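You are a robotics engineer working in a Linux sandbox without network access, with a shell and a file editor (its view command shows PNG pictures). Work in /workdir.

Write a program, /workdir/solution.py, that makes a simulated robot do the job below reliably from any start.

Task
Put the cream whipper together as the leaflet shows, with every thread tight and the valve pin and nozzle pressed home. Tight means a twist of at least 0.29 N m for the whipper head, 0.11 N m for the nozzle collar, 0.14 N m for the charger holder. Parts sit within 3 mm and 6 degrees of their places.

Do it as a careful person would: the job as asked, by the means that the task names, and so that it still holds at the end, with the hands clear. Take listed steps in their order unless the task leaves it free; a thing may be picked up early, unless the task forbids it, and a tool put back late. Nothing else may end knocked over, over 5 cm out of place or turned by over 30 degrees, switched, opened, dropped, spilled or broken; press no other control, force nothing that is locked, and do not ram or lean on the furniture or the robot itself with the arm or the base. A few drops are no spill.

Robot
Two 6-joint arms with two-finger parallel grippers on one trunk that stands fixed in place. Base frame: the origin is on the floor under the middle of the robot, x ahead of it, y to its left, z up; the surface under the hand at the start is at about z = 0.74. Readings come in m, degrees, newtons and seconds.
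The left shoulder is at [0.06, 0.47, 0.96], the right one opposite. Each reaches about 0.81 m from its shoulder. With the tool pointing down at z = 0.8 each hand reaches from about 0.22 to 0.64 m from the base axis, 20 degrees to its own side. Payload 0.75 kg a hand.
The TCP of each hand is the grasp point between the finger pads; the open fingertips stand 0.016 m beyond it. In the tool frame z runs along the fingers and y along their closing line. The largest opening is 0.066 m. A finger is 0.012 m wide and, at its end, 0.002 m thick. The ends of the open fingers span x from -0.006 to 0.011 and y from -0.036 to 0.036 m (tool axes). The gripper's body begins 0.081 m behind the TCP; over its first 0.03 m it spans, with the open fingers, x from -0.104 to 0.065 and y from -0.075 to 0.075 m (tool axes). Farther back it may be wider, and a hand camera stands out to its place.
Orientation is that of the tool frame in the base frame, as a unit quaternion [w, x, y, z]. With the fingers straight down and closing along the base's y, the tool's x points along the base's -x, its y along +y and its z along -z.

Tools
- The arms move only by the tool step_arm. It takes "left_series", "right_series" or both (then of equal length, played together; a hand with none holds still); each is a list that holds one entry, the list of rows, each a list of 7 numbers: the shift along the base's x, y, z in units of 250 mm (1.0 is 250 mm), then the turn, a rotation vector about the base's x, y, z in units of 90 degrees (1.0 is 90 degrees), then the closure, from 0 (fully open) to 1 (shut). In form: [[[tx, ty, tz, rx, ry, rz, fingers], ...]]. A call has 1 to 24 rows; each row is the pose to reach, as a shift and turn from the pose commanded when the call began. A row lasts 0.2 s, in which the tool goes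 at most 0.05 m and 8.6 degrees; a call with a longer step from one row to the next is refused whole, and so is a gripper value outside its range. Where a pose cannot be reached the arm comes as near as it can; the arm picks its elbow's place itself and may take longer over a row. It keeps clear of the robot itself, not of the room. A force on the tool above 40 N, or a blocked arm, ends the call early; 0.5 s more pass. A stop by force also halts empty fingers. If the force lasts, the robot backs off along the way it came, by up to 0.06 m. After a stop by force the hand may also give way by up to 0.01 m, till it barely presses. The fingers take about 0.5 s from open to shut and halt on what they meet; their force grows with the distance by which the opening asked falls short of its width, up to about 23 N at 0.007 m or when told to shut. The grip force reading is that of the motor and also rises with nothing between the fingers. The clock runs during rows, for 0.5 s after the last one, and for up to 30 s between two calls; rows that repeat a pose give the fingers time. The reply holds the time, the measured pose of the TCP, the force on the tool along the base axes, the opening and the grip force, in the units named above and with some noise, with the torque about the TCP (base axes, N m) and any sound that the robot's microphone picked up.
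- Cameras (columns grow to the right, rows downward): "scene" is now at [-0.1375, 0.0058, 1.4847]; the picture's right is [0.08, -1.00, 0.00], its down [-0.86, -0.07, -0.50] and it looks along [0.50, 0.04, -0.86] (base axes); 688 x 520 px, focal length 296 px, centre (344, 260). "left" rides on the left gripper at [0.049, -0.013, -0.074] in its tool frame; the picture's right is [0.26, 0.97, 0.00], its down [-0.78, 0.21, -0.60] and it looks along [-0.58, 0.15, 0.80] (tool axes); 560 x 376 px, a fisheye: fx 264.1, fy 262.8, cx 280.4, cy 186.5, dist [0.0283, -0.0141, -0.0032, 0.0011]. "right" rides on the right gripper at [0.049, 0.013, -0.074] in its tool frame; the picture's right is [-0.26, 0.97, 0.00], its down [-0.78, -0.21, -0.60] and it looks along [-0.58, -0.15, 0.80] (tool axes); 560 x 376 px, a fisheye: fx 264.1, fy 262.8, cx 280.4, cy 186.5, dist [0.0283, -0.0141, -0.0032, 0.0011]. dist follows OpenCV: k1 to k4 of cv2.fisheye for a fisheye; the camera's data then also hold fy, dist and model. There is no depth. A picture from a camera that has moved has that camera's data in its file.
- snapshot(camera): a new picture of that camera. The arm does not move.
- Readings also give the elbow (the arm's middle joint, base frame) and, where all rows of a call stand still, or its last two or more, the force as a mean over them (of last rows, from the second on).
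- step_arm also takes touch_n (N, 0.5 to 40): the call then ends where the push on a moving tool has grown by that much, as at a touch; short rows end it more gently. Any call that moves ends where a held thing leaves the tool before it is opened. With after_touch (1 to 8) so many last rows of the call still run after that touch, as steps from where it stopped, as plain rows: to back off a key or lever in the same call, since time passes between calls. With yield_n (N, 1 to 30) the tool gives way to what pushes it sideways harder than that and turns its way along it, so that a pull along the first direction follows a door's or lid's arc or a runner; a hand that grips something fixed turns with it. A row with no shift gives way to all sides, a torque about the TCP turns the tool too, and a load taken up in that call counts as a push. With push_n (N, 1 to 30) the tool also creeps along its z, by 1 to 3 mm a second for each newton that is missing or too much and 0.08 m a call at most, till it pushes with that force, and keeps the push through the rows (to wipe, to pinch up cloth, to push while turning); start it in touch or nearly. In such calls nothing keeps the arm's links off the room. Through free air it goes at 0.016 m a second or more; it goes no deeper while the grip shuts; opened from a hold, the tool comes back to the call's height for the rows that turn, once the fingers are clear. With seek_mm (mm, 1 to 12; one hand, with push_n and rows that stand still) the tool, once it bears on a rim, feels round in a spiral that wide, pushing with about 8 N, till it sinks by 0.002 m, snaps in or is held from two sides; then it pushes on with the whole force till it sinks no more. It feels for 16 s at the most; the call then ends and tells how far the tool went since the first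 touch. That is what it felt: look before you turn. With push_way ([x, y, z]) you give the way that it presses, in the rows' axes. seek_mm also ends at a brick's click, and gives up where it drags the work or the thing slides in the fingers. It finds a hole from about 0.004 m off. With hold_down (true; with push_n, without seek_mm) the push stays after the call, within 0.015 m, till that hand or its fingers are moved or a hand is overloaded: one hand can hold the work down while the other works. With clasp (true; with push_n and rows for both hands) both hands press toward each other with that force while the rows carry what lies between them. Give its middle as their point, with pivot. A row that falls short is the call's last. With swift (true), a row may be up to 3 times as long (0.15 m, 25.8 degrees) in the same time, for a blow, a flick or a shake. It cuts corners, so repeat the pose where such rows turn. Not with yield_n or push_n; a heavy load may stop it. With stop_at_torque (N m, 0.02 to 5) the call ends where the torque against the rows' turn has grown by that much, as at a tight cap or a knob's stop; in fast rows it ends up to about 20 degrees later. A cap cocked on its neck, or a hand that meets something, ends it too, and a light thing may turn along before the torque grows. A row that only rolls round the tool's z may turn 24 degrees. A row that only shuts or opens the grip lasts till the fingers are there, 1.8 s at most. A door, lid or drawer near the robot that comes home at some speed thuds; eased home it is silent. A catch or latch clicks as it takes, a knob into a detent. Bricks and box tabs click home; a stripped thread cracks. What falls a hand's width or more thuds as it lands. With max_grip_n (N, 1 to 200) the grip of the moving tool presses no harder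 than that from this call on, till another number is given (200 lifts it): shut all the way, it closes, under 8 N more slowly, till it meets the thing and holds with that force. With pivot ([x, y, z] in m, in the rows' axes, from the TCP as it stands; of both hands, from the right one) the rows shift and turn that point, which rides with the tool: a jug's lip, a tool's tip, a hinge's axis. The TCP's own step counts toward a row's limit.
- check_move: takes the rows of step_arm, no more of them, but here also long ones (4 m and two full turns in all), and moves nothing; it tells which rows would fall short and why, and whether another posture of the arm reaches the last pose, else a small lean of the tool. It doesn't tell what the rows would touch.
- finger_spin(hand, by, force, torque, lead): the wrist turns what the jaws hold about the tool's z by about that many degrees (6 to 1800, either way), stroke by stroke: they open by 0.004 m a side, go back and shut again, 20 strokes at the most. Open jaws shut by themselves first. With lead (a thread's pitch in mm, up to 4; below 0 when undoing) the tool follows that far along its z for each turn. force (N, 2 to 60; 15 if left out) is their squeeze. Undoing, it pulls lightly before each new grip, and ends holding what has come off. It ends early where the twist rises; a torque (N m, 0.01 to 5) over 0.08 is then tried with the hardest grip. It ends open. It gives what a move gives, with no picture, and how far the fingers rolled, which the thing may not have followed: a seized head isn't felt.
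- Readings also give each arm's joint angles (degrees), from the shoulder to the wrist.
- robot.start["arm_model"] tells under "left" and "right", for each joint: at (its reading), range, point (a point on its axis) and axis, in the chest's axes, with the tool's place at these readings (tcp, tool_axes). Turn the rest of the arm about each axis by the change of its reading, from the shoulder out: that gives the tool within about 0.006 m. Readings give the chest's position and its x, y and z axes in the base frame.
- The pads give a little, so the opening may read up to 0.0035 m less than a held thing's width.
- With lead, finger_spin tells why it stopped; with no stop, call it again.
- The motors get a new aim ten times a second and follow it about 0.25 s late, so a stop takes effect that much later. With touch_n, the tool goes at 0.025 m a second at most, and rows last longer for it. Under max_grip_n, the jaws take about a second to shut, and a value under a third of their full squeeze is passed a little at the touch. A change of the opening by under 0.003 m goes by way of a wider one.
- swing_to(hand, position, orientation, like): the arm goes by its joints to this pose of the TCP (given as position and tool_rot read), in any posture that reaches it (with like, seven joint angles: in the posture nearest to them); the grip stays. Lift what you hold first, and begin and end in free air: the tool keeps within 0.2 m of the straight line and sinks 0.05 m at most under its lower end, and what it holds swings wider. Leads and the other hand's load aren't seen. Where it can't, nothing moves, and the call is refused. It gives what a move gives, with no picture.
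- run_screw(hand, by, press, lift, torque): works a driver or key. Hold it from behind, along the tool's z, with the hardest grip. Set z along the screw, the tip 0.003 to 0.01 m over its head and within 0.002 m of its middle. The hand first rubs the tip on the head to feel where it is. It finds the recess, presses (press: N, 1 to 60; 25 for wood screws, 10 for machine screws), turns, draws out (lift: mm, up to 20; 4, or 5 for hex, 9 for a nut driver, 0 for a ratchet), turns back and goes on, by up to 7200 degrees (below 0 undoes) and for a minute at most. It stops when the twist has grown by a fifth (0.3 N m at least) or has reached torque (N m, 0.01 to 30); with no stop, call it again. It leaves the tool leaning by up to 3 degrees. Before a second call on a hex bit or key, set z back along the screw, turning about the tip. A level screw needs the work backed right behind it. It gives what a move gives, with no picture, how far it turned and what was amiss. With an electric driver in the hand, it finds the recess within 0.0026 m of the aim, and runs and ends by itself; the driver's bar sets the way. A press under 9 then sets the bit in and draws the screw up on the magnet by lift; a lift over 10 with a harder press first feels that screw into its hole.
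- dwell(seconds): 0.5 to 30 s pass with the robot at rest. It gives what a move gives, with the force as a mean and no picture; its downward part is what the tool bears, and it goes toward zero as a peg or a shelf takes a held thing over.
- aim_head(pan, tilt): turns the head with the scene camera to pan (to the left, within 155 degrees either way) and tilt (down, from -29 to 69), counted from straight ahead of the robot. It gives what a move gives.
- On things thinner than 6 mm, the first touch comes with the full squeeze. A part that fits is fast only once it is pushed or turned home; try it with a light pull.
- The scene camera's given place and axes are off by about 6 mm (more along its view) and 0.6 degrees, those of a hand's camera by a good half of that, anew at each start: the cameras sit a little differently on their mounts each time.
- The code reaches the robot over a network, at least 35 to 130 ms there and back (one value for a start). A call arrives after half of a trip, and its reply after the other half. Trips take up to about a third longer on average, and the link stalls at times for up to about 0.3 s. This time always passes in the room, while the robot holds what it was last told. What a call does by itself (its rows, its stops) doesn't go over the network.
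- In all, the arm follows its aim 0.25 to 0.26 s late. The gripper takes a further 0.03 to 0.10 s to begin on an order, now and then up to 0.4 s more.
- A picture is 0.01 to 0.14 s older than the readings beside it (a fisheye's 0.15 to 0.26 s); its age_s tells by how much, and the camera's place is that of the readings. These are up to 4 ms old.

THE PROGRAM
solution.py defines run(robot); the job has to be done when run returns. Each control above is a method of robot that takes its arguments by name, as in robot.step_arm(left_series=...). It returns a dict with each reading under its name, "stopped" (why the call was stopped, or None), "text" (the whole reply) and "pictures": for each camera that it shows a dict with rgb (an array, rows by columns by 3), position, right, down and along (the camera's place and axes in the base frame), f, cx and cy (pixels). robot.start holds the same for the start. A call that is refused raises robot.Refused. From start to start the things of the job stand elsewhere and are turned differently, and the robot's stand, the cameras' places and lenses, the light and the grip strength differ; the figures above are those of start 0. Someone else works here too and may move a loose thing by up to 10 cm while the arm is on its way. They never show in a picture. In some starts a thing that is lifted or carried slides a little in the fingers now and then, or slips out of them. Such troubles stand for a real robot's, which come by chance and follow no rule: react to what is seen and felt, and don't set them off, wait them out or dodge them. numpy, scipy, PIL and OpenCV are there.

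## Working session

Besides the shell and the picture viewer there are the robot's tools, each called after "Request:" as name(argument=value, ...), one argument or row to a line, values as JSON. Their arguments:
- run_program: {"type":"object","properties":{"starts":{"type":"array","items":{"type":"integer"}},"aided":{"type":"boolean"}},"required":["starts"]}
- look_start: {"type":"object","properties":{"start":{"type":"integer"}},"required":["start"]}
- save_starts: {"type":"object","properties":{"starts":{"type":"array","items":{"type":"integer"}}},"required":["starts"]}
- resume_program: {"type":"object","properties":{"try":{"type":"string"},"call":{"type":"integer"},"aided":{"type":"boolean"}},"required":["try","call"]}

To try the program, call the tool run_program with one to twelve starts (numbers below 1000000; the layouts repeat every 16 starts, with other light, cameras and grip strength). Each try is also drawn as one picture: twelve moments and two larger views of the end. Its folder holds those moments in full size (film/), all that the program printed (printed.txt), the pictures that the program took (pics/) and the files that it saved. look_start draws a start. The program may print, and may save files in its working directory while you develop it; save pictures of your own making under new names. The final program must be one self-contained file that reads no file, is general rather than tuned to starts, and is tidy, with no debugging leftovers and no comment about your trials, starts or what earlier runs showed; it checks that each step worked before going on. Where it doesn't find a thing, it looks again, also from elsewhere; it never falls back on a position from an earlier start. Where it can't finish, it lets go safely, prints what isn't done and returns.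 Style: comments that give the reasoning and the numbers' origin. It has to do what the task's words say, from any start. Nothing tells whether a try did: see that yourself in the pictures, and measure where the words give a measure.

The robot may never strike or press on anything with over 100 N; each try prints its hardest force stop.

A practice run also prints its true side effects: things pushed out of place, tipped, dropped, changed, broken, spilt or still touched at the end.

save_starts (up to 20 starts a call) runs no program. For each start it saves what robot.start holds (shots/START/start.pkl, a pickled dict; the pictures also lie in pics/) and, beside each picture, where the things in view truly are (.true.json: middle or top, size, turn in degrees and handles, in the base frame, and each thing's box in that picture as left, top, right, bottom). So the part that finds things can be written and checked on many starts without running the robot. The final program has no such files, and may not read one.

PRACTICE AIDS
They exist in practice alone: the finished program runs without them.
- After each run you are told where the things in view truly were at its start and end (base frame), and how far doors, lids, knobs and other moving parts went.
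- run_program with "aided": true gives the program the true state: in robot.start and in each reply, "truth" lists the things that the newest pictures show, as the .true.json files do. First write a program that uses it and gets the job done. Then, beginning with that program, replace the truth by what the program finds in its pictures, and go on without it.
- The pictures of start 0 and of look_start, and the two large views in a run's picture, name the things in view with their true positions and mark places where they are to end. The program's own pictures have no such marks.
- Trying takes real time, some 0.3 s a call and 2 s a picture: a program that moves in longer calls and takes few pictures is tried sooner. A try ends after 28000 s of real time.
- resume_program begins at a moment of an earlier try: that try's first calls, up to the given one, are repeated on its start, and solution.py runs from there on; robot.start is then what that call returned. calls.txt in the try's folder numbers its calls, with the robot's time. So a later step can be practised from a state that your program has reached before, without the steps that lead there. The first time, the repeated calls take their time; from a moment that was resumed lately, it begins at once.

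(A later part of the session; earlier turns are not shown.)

View /tmp/d.png

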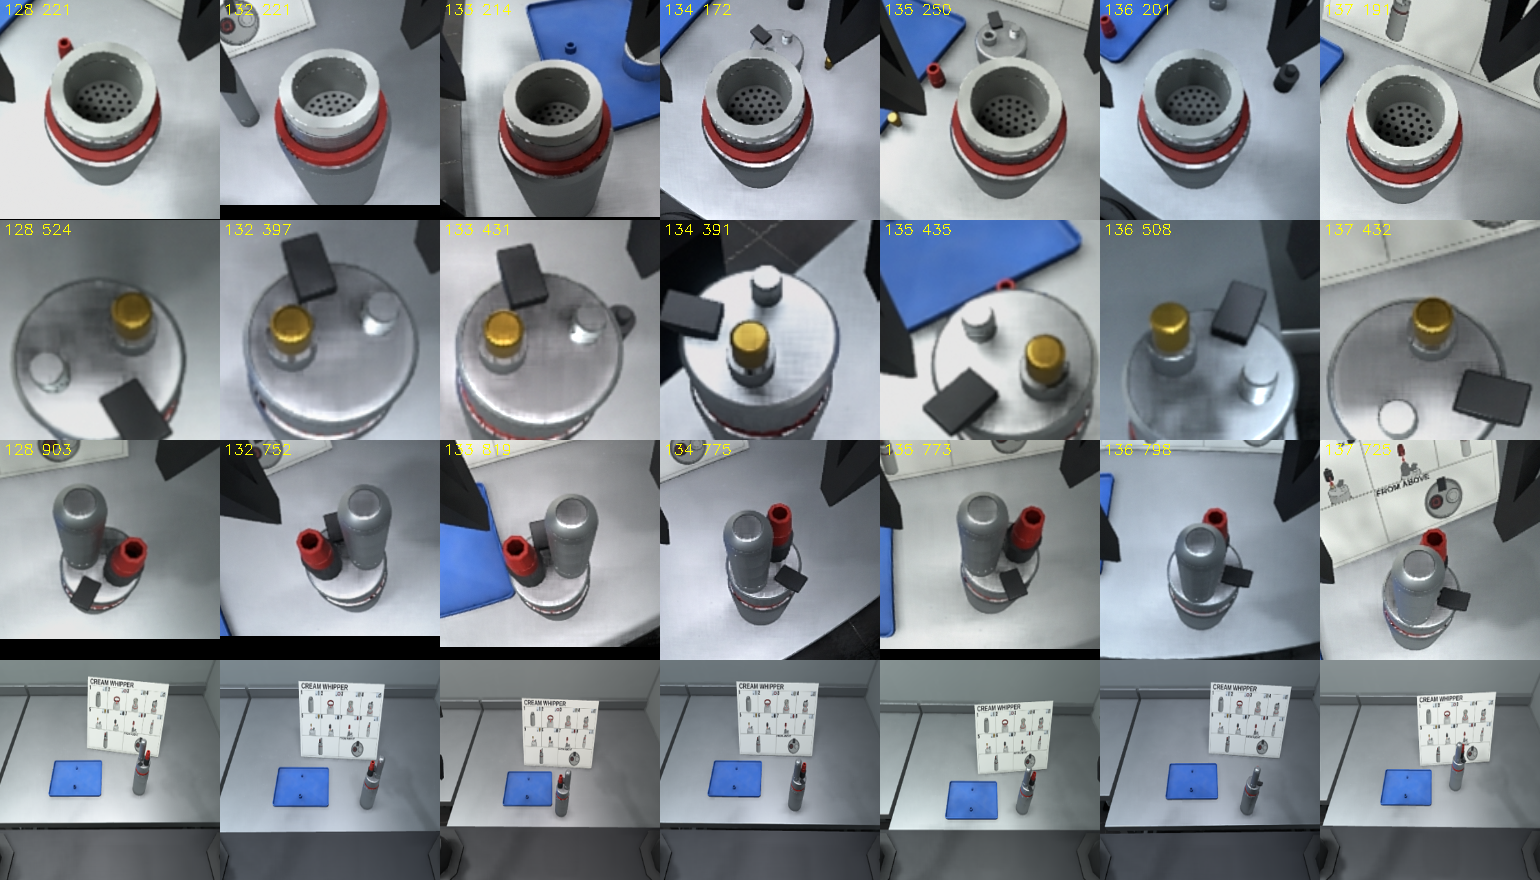

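```bash
cd /workdir; sed -n 1,40p solution.py; grep -n -i "open(\|imwrite\|imread\|pickle\|sleep\|start [0-9]\|trial\|practice\|debug\|todo\|print(" solution.py; python3 -m pyflakes solution.py 2>&1 | head; cmp solution.py runs/037_start137/solution.py && echo "same as tried"; cat dev/src/40_drive.py
```

```text
"""Puts a cream whipper together with two soft arms and no force sensor.

The arms are off by several millimetres and degrees, while the fits have about 1 mm of play. So
all fine work goes by the hand cameras: known shapes are matched to each picture, which tells both
where the parts are and how the arm errs. The right hand assembles, in the leaflet's order. The
left one hands it the far parts and holds the bottle against the twist of the threads. A step that
fails is tried again after a new look round.

From the bottom up: geometry, shapes, pictures, the state of the world, searching, the joints,
moving an arm, a hand's skills, the job.
"""

from contextlib import suppress
from functools import partial
from itertools import product
from operator import itemgetter

import cv2
import numpy as np
from scipy.spatial import ConvexHull
from scipy.spatial.transform import Rotation

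MM = 0.001
DEG = np.pi / 180
ROUND = np.arange(-180, 180, 15) * DEG
UP = np.array([0.0, 0.0, 1.0])
DOWN = np.diag([-1.0, 1.0, -1.0])  # fingers straight down, closing along the base's y
HANDS = ("left", "right")
first = itemgetter(0)  # to sort (cost, ...) tuples by


class Trouble(Exception):
    """A step did not work out; whoever catches this looks again and retries, or gives up."""


# ---------------------------------------------------------------------------------------------
# Geometry. A pose is a 4 x 4 matrix; a twist is (rotation vector, shift) about a pose's origin.
# ---------------------------------------------------------------------------------------------

def rot_y(a):
2277:                print(f"{name}: {why}")
2290:            print(why)
2291:    print("Not done: " + ", ".join(missing) if missing else "The cream whipper is assembled.")
python3.13: No module named pyflakes
same as tried


# ---------------------------------------------------------------------------------------------
# Driving the joints.
# ---------------------------------------------------------------------------------------------

# A joint comes to rest short of its aim: gravity pulls it down by SAG for each N m, and friction
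# holds it within a band of SLACK + LOADED for each N m (degrees, measured with steps to and
# fro). At the fingers that makes up to 15 mm, so every row's aim leads by as much.
SAG = np.array([0.16, 0.18, 0.15, 0.35, 0.35, 0.35]) * DEG
SLACK = np.array([0.16, 0.15, 0.1, 0.1, 0.1, 0.06]) * DEG
LOADED = np.array([0, 0.1, 0.07, 0, 0, 0]) * DEG
OPEN = 0.066
PACE = 0.034  # m a row in free air


class Drive:
    """Moves one arm along paths of joint angles, as the motors read them."""

    def __init__(self, link, hand):
        self.link, self.hand = link, hand
        start = link.robot.start
        self.chain = Chain(start["arm_model"][hand], np.array(start["chest position"]))
        self.closure, self.friction = 0.0, np.ones(6)
        self.doubt = np.tile(np.diag([0, 0.3 ** 2]), (6, 1, 1))  # of each joint's aim and friction
        self.read(start)
        self.rebase()

    def read(self, reply):
        w, x, y, z = reply[self.hand + "_tool_rot"]
        T = pose(reply[self.hand + "_position"], Rotation.from_quat([x, y, z, w]).as_matrix())
        self.q = self.chain.blend(np.delete(reply[self.hand + "_joint angles"], 2) * DEG, T)
        self.width = reply[self.hand + "_gripper_width"]
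        self.force = np.array(reply[self.hand + "_ft_force"])
        self.twist = -T[:3, 2] @ reply[self.hand + "_moment"]  # against a clockwise turn

    def band(self, q):
        """The middle and half width of the aims at which the joints rest at q."""
        torque = self.chain.weight(q)
        return q - SAG * torque, self.friction * (SLACK + LOADED * abs(torque))

    def rebase(self):
        """Rows count from the robot's own aim, which it doesn't tell; this guesses it afresh."""
        self.aim = self.band(self.q)[0]
        self.doubt[:, 0], self.doubt[:, :, 0] = 0, 0
        self.doubt[:, 0, 0] = (0.7 * DEG) ** 2

    def learn(self, over, way, travel):
        """What a move leaves over tells of each joint's aim and friction; 0.12 degree is chance."""
        self.doubt[:, 0, 0] += (0.04 * DEG) ** 2 + (0.006 * travel) ** 2
        self.doubt[:, 1, 1] += 0.02 ** 2
        slope = np.c_[abs(way), -way * self.band(self.q)[1] / self.friction]
        shared = np.einsum("jab,jb->ja", self.doubt, slope)
        gain = shared / ((slope * shared).sum(1, keepdims=True) + (0.12 * DEG) ** 2)
        self.aim = self.aim + gain[:, 0] * over
        self.friction = np.clip(self.friction + gain[:, 1] * over, 0.3, 2.5)
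        self.doubt -= gain[:, :, None] * shared[:, None]

    def play(self, aims, **options):
        """Sends these joint aims as rows. Returns why the robot stopped early, or None."""
        now = self.chain.forward(self.aim)
        twists = [twist_between(now, self.chain.forward(aim)) for aim in aims]
        rows = [np.r_[t[3:] / 0.25, t[:3] / (90 * DEG), self.closure].tolist() for t in twists]
        reply = self.link.call("step_arm", **{self.hand + "_series": [rows]}, **options)
        warnings = [words for words in ("out of reach", "leant on") if words in reply["text"]]
        stop = reply["stopped"] or ", ".join(warnings) or None
        self.aim = aims[-1]
        if stop:
            self.rebase()
        return stop

    def follow(self, path, pace=PACE, free=True, **options):
        """Runs along a dense joint path at `pace` m a row. Returns why it stopped, or None."""
        path = np.array(path)
        poses = [self.chain.forward(q) for q in path]
        steps = np.array([twist_between(a, b) for a, b in zip(poses, poses[1:])])
        # A row may go 50 mm and 8.6 degrees; the rest is kept for the change of lead.
        cost = np.maximum(np.linalg.norm(steps[:, 3:], axis=1) / pace,
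                          np.linalg.norm(steps[:, :3], axis=1) / (6 * DEG)) + 1e-9
        cost = np.r_[0, np.cumsum(cost)]
        marks = np.linspace(0, cost[-1], int(np.ceil(cost[-1])) + 1)
        knots = np.array([np.interp(marks, cost, path[:, j]) for j in range(6)]).T
        aims, resting, way = [], knots[0], np.zeros(6)
        for q in knots[1:]:
            # Joints that have under 0.03 degree to go are left where friction holds them.
            going = abs(q - resting) > 0.03 * DEG
            way, resting = np.where(going, np.sign(q - resting), way), np.where(going, q, resting)
            middle, half = self.band(resting)
            aim = middle + way * half
            last = aims[-1] if aims else self.aim
            step = twist_between(self.chain.forward(last), self.chain.forward(aim))
            if np.linalg.norm(step[3:]) > 0.047 or np.linalg.norm(step[:3]) > 8 * DEG:
                aims.append((last + aim) / 2)
            aims.append(aim)
        aims += aims[-1:] * 2  # time to come to rest before a picture
        for k in range(0, len(aims), 24):
            stop = self.play(aims[k:k + 24], **options)
            if stop:
                return stop
        if free:
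            self.learn(self.q - resting, way, abs(path[-1] - path[0]).max())
        return None

    def swing(self, q):
        """Goes there by the joints: rows cannot pass through a straight wrist."""
        T = self.chain.forward(self.band(q)[0])
        self.link.call("swing_to", hand=self.hand, position=T[:3, 3].tolist(),
                       orientation=np.roll(Rotation.from_matrix(T[:3, :3]).as_quat(), 1).tolist(),
                       like=np.insert(q / DEG, 2, 0).tolist())
        self.rebase()

    def bear(self, push, times=1):
        """Presses straight down with this force.

        A lower aim alone would not do: the elbow gives way, and about half as much again would
        push sideways and tip the bottle. So each joint gets the aim that its torque needs, up to
        so many `times`, since what is pressed on gives a little.
        """
        for again in range(times):
            if again and abs(self.force[2] - push) < 1.5:
                break
            torques = self.chain.jacobian(self.q)[3:].T @ (self.force - push * UP)
            aim = self.aim + SAG * torques
            stop = self.play([*np.linspace(self.aim, aim, 4)[1:], aim, aim])
            if stop:
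                raise Trouble(f"the {self.hand} arm was stopped: {stop}")

    def roll(self, angle, pace, **options):
        """Turns the fingers alone, clockwise as seen from behind them, by `pace` a row."""
        aim = self.aim + np.r_[np.zeros(5), self.chain.sign * angle]
        rows = int(np.ceil(abs(angle) / pace))
        return self.play(np.linspace(self.aim, aim, 1 + rows)[1:], **options)

    def grip(self, opening, **options):
        self.closure = float(np.clip(1 - opening / OPEN, 0, 1))
        return self.play([self.aim] * 3, **options)


class Link:
    """The one door to the robot: every reply updates both arms' readings."""

    def __init__(self, robot):
        self.robot, self.heard = robot, ""
        self.drives = {hand: Drive(self, hand) for hand in HANDS}

    def call(self, tool, **arguments):
        try:
            reply = getattr(self.robot, tool)(**arguments)
        except self.robot.Refused as why:
            raise Trouble(f"{tool} was refused: {why}") from why
        self.heard += str(reply.get("heard") or "")
        if "left_position" in reply:
            for drive in self.drives.values():
                drive.read(reply)
        return reply
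```

Request:
run_program(
  starts=[138,139,141,142],
  aided=false,
)

```text
start 138: the program ran to its end; ended at 1496 s after 806 calls; force stops 0; side effects: none; picture: runs/038_start138/film.png
truly, at the start (base frame, m): whipper bottle middle [0.43, -0.15, 0.816], turned 11.0 degrees; neck gasket middle [0.504, 0.249, 0.748], turned 83.0 degrees; neck sieve middle [0.309, 0.319, 0.756], turned 36.0 degrees; whipper head middle [0.488, 0.105, 0.766], turned -90.0 degrees; nozzle collar middle [0.423, 0.073, 0.763], turned -17.0 degrees; piping nozzle middle [0.625, 0.192, 0.755], turned -132.0 degrees; charger holder middle [0.54, 0.004, 0.783], turned 58.0 degrees; cream whipper parts tray middle [0.46, 0.18, 0.749], turned -90.0 degrees; cream whipper leaflet middle [0.69, -0.15, 0.873], turned -86.0 degrees
truly, at the end (base frame, m): whipper bottle middle [0.405, -0.148, 0.816], turned -7.0 degrees; neck gasket middle [0.404, -0.149, 0.874], turned -10.0 degrees; whipper head middle [0.402, -0.146, 0.9], turned 53.0 degrees; nozzle collar middle [0.396, -0.159, 0.93], turned 41.0 degrees; piping nozzle middle [0.396, -0.159, 0.954], turned 168.0 degrees; charger holder middle [0.414, -0.135, 0.954], turned 173.0 degrees
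The cream whipper is assembled.

start 139: the program ran to its end; ended at 1767 s after 1006 calls; force stops 0; side effects: none; picture: runs/038_start139/film.png
truly, at the start (base frame, m): whipper bottle middle [0.442, -0.071, 0.816], turned 127.0 degrees; neck gasket middle [0.536, 0.314, 0.744], turned 143.0 degrees; neck sieve middle [0.537, -0.078, 0.756], turned 9.0 degrees; whipper head middle [0.495, 0.124, 0.766], turned -172.0 degrees; valve pin middle [0.337, 0.221, 0.746], turned -91.0 degrees; nozzle collar middle [0.474, -0.244, 0.76], turned -17.0 degrees; piping nozzle middle [0.304, 0.298, 0.755], turned -66.0 degrees; charger holder middle [0.35, -0.056, 0.783], turned 16.0 degrees; cream whipper parts tray middle [0.46, 0.13, 0.749], turned -90.0 degrees
truly, at the end (base frame, m): whipper bottle middle [0.352, -0.178, 0.816], turned 112.0 degrees; neck gasket middle [0.352, -0.179, 0.874], turned -141.0 degrees; whipper head middle [0.355, -0.179, 0.9], turned -109.0 degrees; nozzle collar middle [0.357, -0.165, 0.93], turned 146.0 degrees; piping nozzle middle [0.357, -0.165, 0.954], turned -113.0 degrees; charger holder middle [0.347, -0.193, 0.954], turned 165.0 degrees
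sieve: the sieve does not go into its seat
The cream whipper is assembled.

start 141: the program ran to its end; ended at 1585 s after 847 calls; force stops 0; side effects: none; picture: runs/038_start141/film.png
truly, at the start (base frame, m): whipper bottle middle [0.326, -0.075, 0.816], turned 89.0 degrees; neck gasket middle [0.265, 0.328, 0.744], turned 164.0 degrees; neck sieve middle [0.511, 0.311, 0.756], turned 14.0 degrees; whipper head middle [0.335, 0.209, 0.766], turned 82.0 degrees; valve pin middle [0.431, 0.152, 0.755], turned 32.0 degrees; nozzle collar middle [0.44, -0.069, 0.76], turned 99.0 degrees; piping nozzle middle [0.283, 0.112, 0.759], turned -124.0 degrees; charger holder middle [0.484, 0.215, 0.783], turned -14.0 degrees; cream whipper leaflet middle [0.575, -0.039, 0.873], turned -89.0 degrees; cream whipper parts tray middle [0.36, 0.13, 0.749], turned -90.0 degrees
truly, at the end (base frame, m): whipper bottle middle [0.322, -0.083, 0.816], turned 79.0 degrees; neck gasket middle [0.322, -0.084, 0.874], turned 125.0 degrees; whipper head middle [0.324, -0.083, 0.9], turned -105.0 degrees; nozzle collar middle [0.325, -0.069, 0.93], turned -45.0 degrees; piping nozzle middle [0.325, -0.069, 0.954], turned -93.0 degrees; charger holder middle [0.317, -0.098, 0.954], turned -115.0 degrees
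collar: neither hand can move the collar
The cream whipper is assembled.

start 142: the program ran to its end; ended at 1292 s after 679 calls; force stops 0; side effects: none; picture: runs/038_start142/film.png
truly, at the start (base frame, m): whipper bottle middle [0.447, -0.022, 0.816], turned -154.0 degrees; neck gasket middle [0.399, 0.262, 0.748], turned -165.0 degrees; neck sieve middle [0.298, 0.359, 0.756], turned 115.0 degrees; whipper head middle [0.412, 0.101, 0.766], turned -174.0 degrees; valve pin middle [0.446, -0.098, 0.751], turned -127.0 degrees; nozzle collar middle [0.341, 0.083, 0.763], turned 158.0 degrees; piping nozzle middle [0.367, -0.107, 0.755], turned 10.0 degrees; charger holder middle [0.624, 0.21, 0.783], turned 44.0 degrees; cream whipper parts tray middle [0.392, 0.204, 0.749], turned -87.0 degrees; cream whipper leaflet middle [0.63, -0.146, 0.873], turned -88.0 degrees
truly, at the end (base frame, m): whipper bottle middle [0.304, -0.208, 0.816], turned -148.0 degrees; neck gasket middle [0.304, -0.207, 0.874], turned 154.0 degrees; whipper head middle [0.301, -0.208, 0.9], turned 89.0 degrees; nozzle collar middle [0.303, -0.222, 0.93], turned -34.0 degrees; piping nozzle middle [0.303, -0.222, 0.954], turned 2.0 degrees; charger holder middle [0.304, -0.192, 0.954], turned -172.0 degrees; cream whipper parts tray middle [0.392, 0.204, 0.749], turned -87.0 degrees
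The cream whipper is assembled.
```

```bash
cd /workdir/dev; export OMP_NUM_THREADS=1 OPENBLAS_NUM_THREADS=1; sed -e 's/037_start/038_start/' -e 's/^B={.*/B={138:[.405,-.148],139:[.352,-.178],141:[.322,-.083],142:[.304,-.208]}/' g5.py > g6.py; timeout 60 python3 g6.py /tmp/e.png 138 139 141 142; python3 - <<'E'
import numpy as np
E={138:[[.405,-.148],[.404,-.149],[.396,-.159],[.414,-.135],53],139:[[.352,-.178],[.352,-.179],[.357,-.165],[.347,-.193],-109],141:[[.322,-.083],[.322,-.084],[.325,-.069],[.317,-.098],-105],142:[[.304,-.208],[.304,-.207],[.303,-.222],[.304,-.192],89]}
for k,(b,g,c,h,y) in E.items():
    b=np.array(b); u=np.array([np.cos(np.radians(y)),np.sin(np.radians(y))])
    print(k,[round(1000*float(np.linalg.norm(np.array(p)-b-a*u)),1) for p,a in ((g,0),(c,-.014),(h,.016))])
E
cmp ../solution.py ../runs/038_start142/solution.py && echo same
```

```text
138 [(5, 1.009), (5, 0.995), (5, 1.013), (11, 1.036), (5, 1.05), (9, 1.063), (9, 1.087), (9, 1.111)]
139 [(5, 0.99), (8, 0.99), (29, 0.988), (5, 1.01), (12, 1.029), (5, 1.049), (9, 1.06), (5, 1.081), (9, 1.104)]
141 [(7, 0.943), (5, 0.998), (11, 1.029), (5, 1.039), (9, 1.061), (5, 1.086), (9, 1.105)]
142 [(5, 0.987), (5, 1.008), (11, 1.033), (5, 1.048), (9, 1.057), (5, 1.077), (9, 1.106)]
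138 [1.4, 0.6, 0.7]
139 [1.0, 0.5, 0.2]
141 [1.0, 0.8, 1.0]
142 [1.0, 0.8, 0.3]
same
```

View /tmp/e.png

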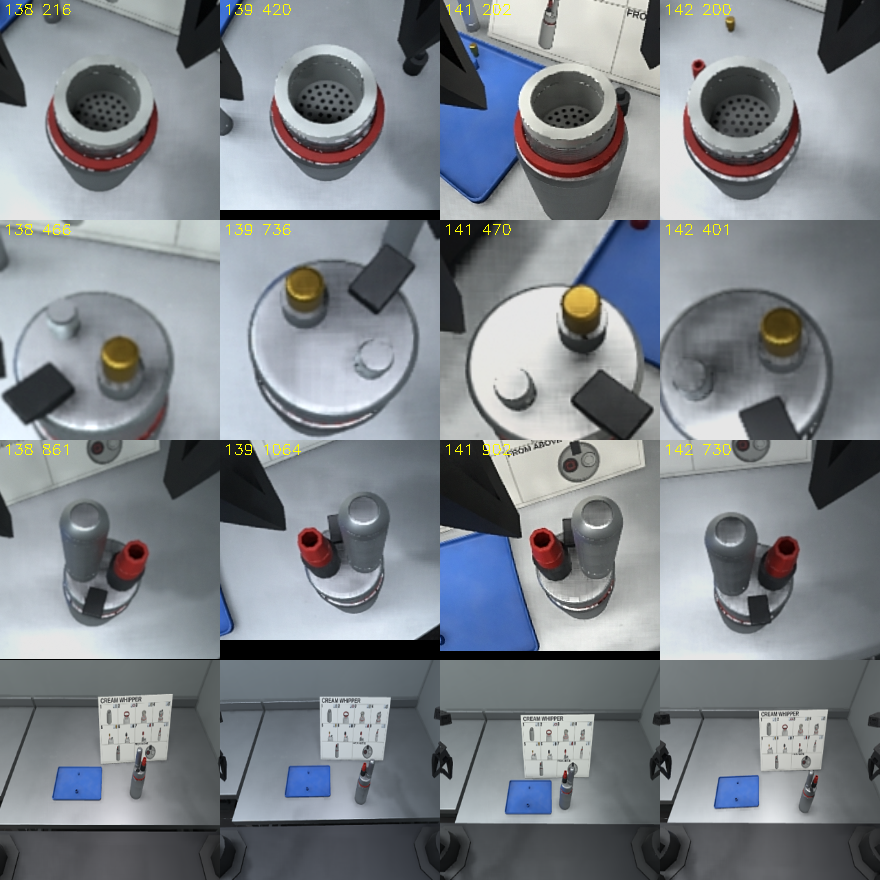

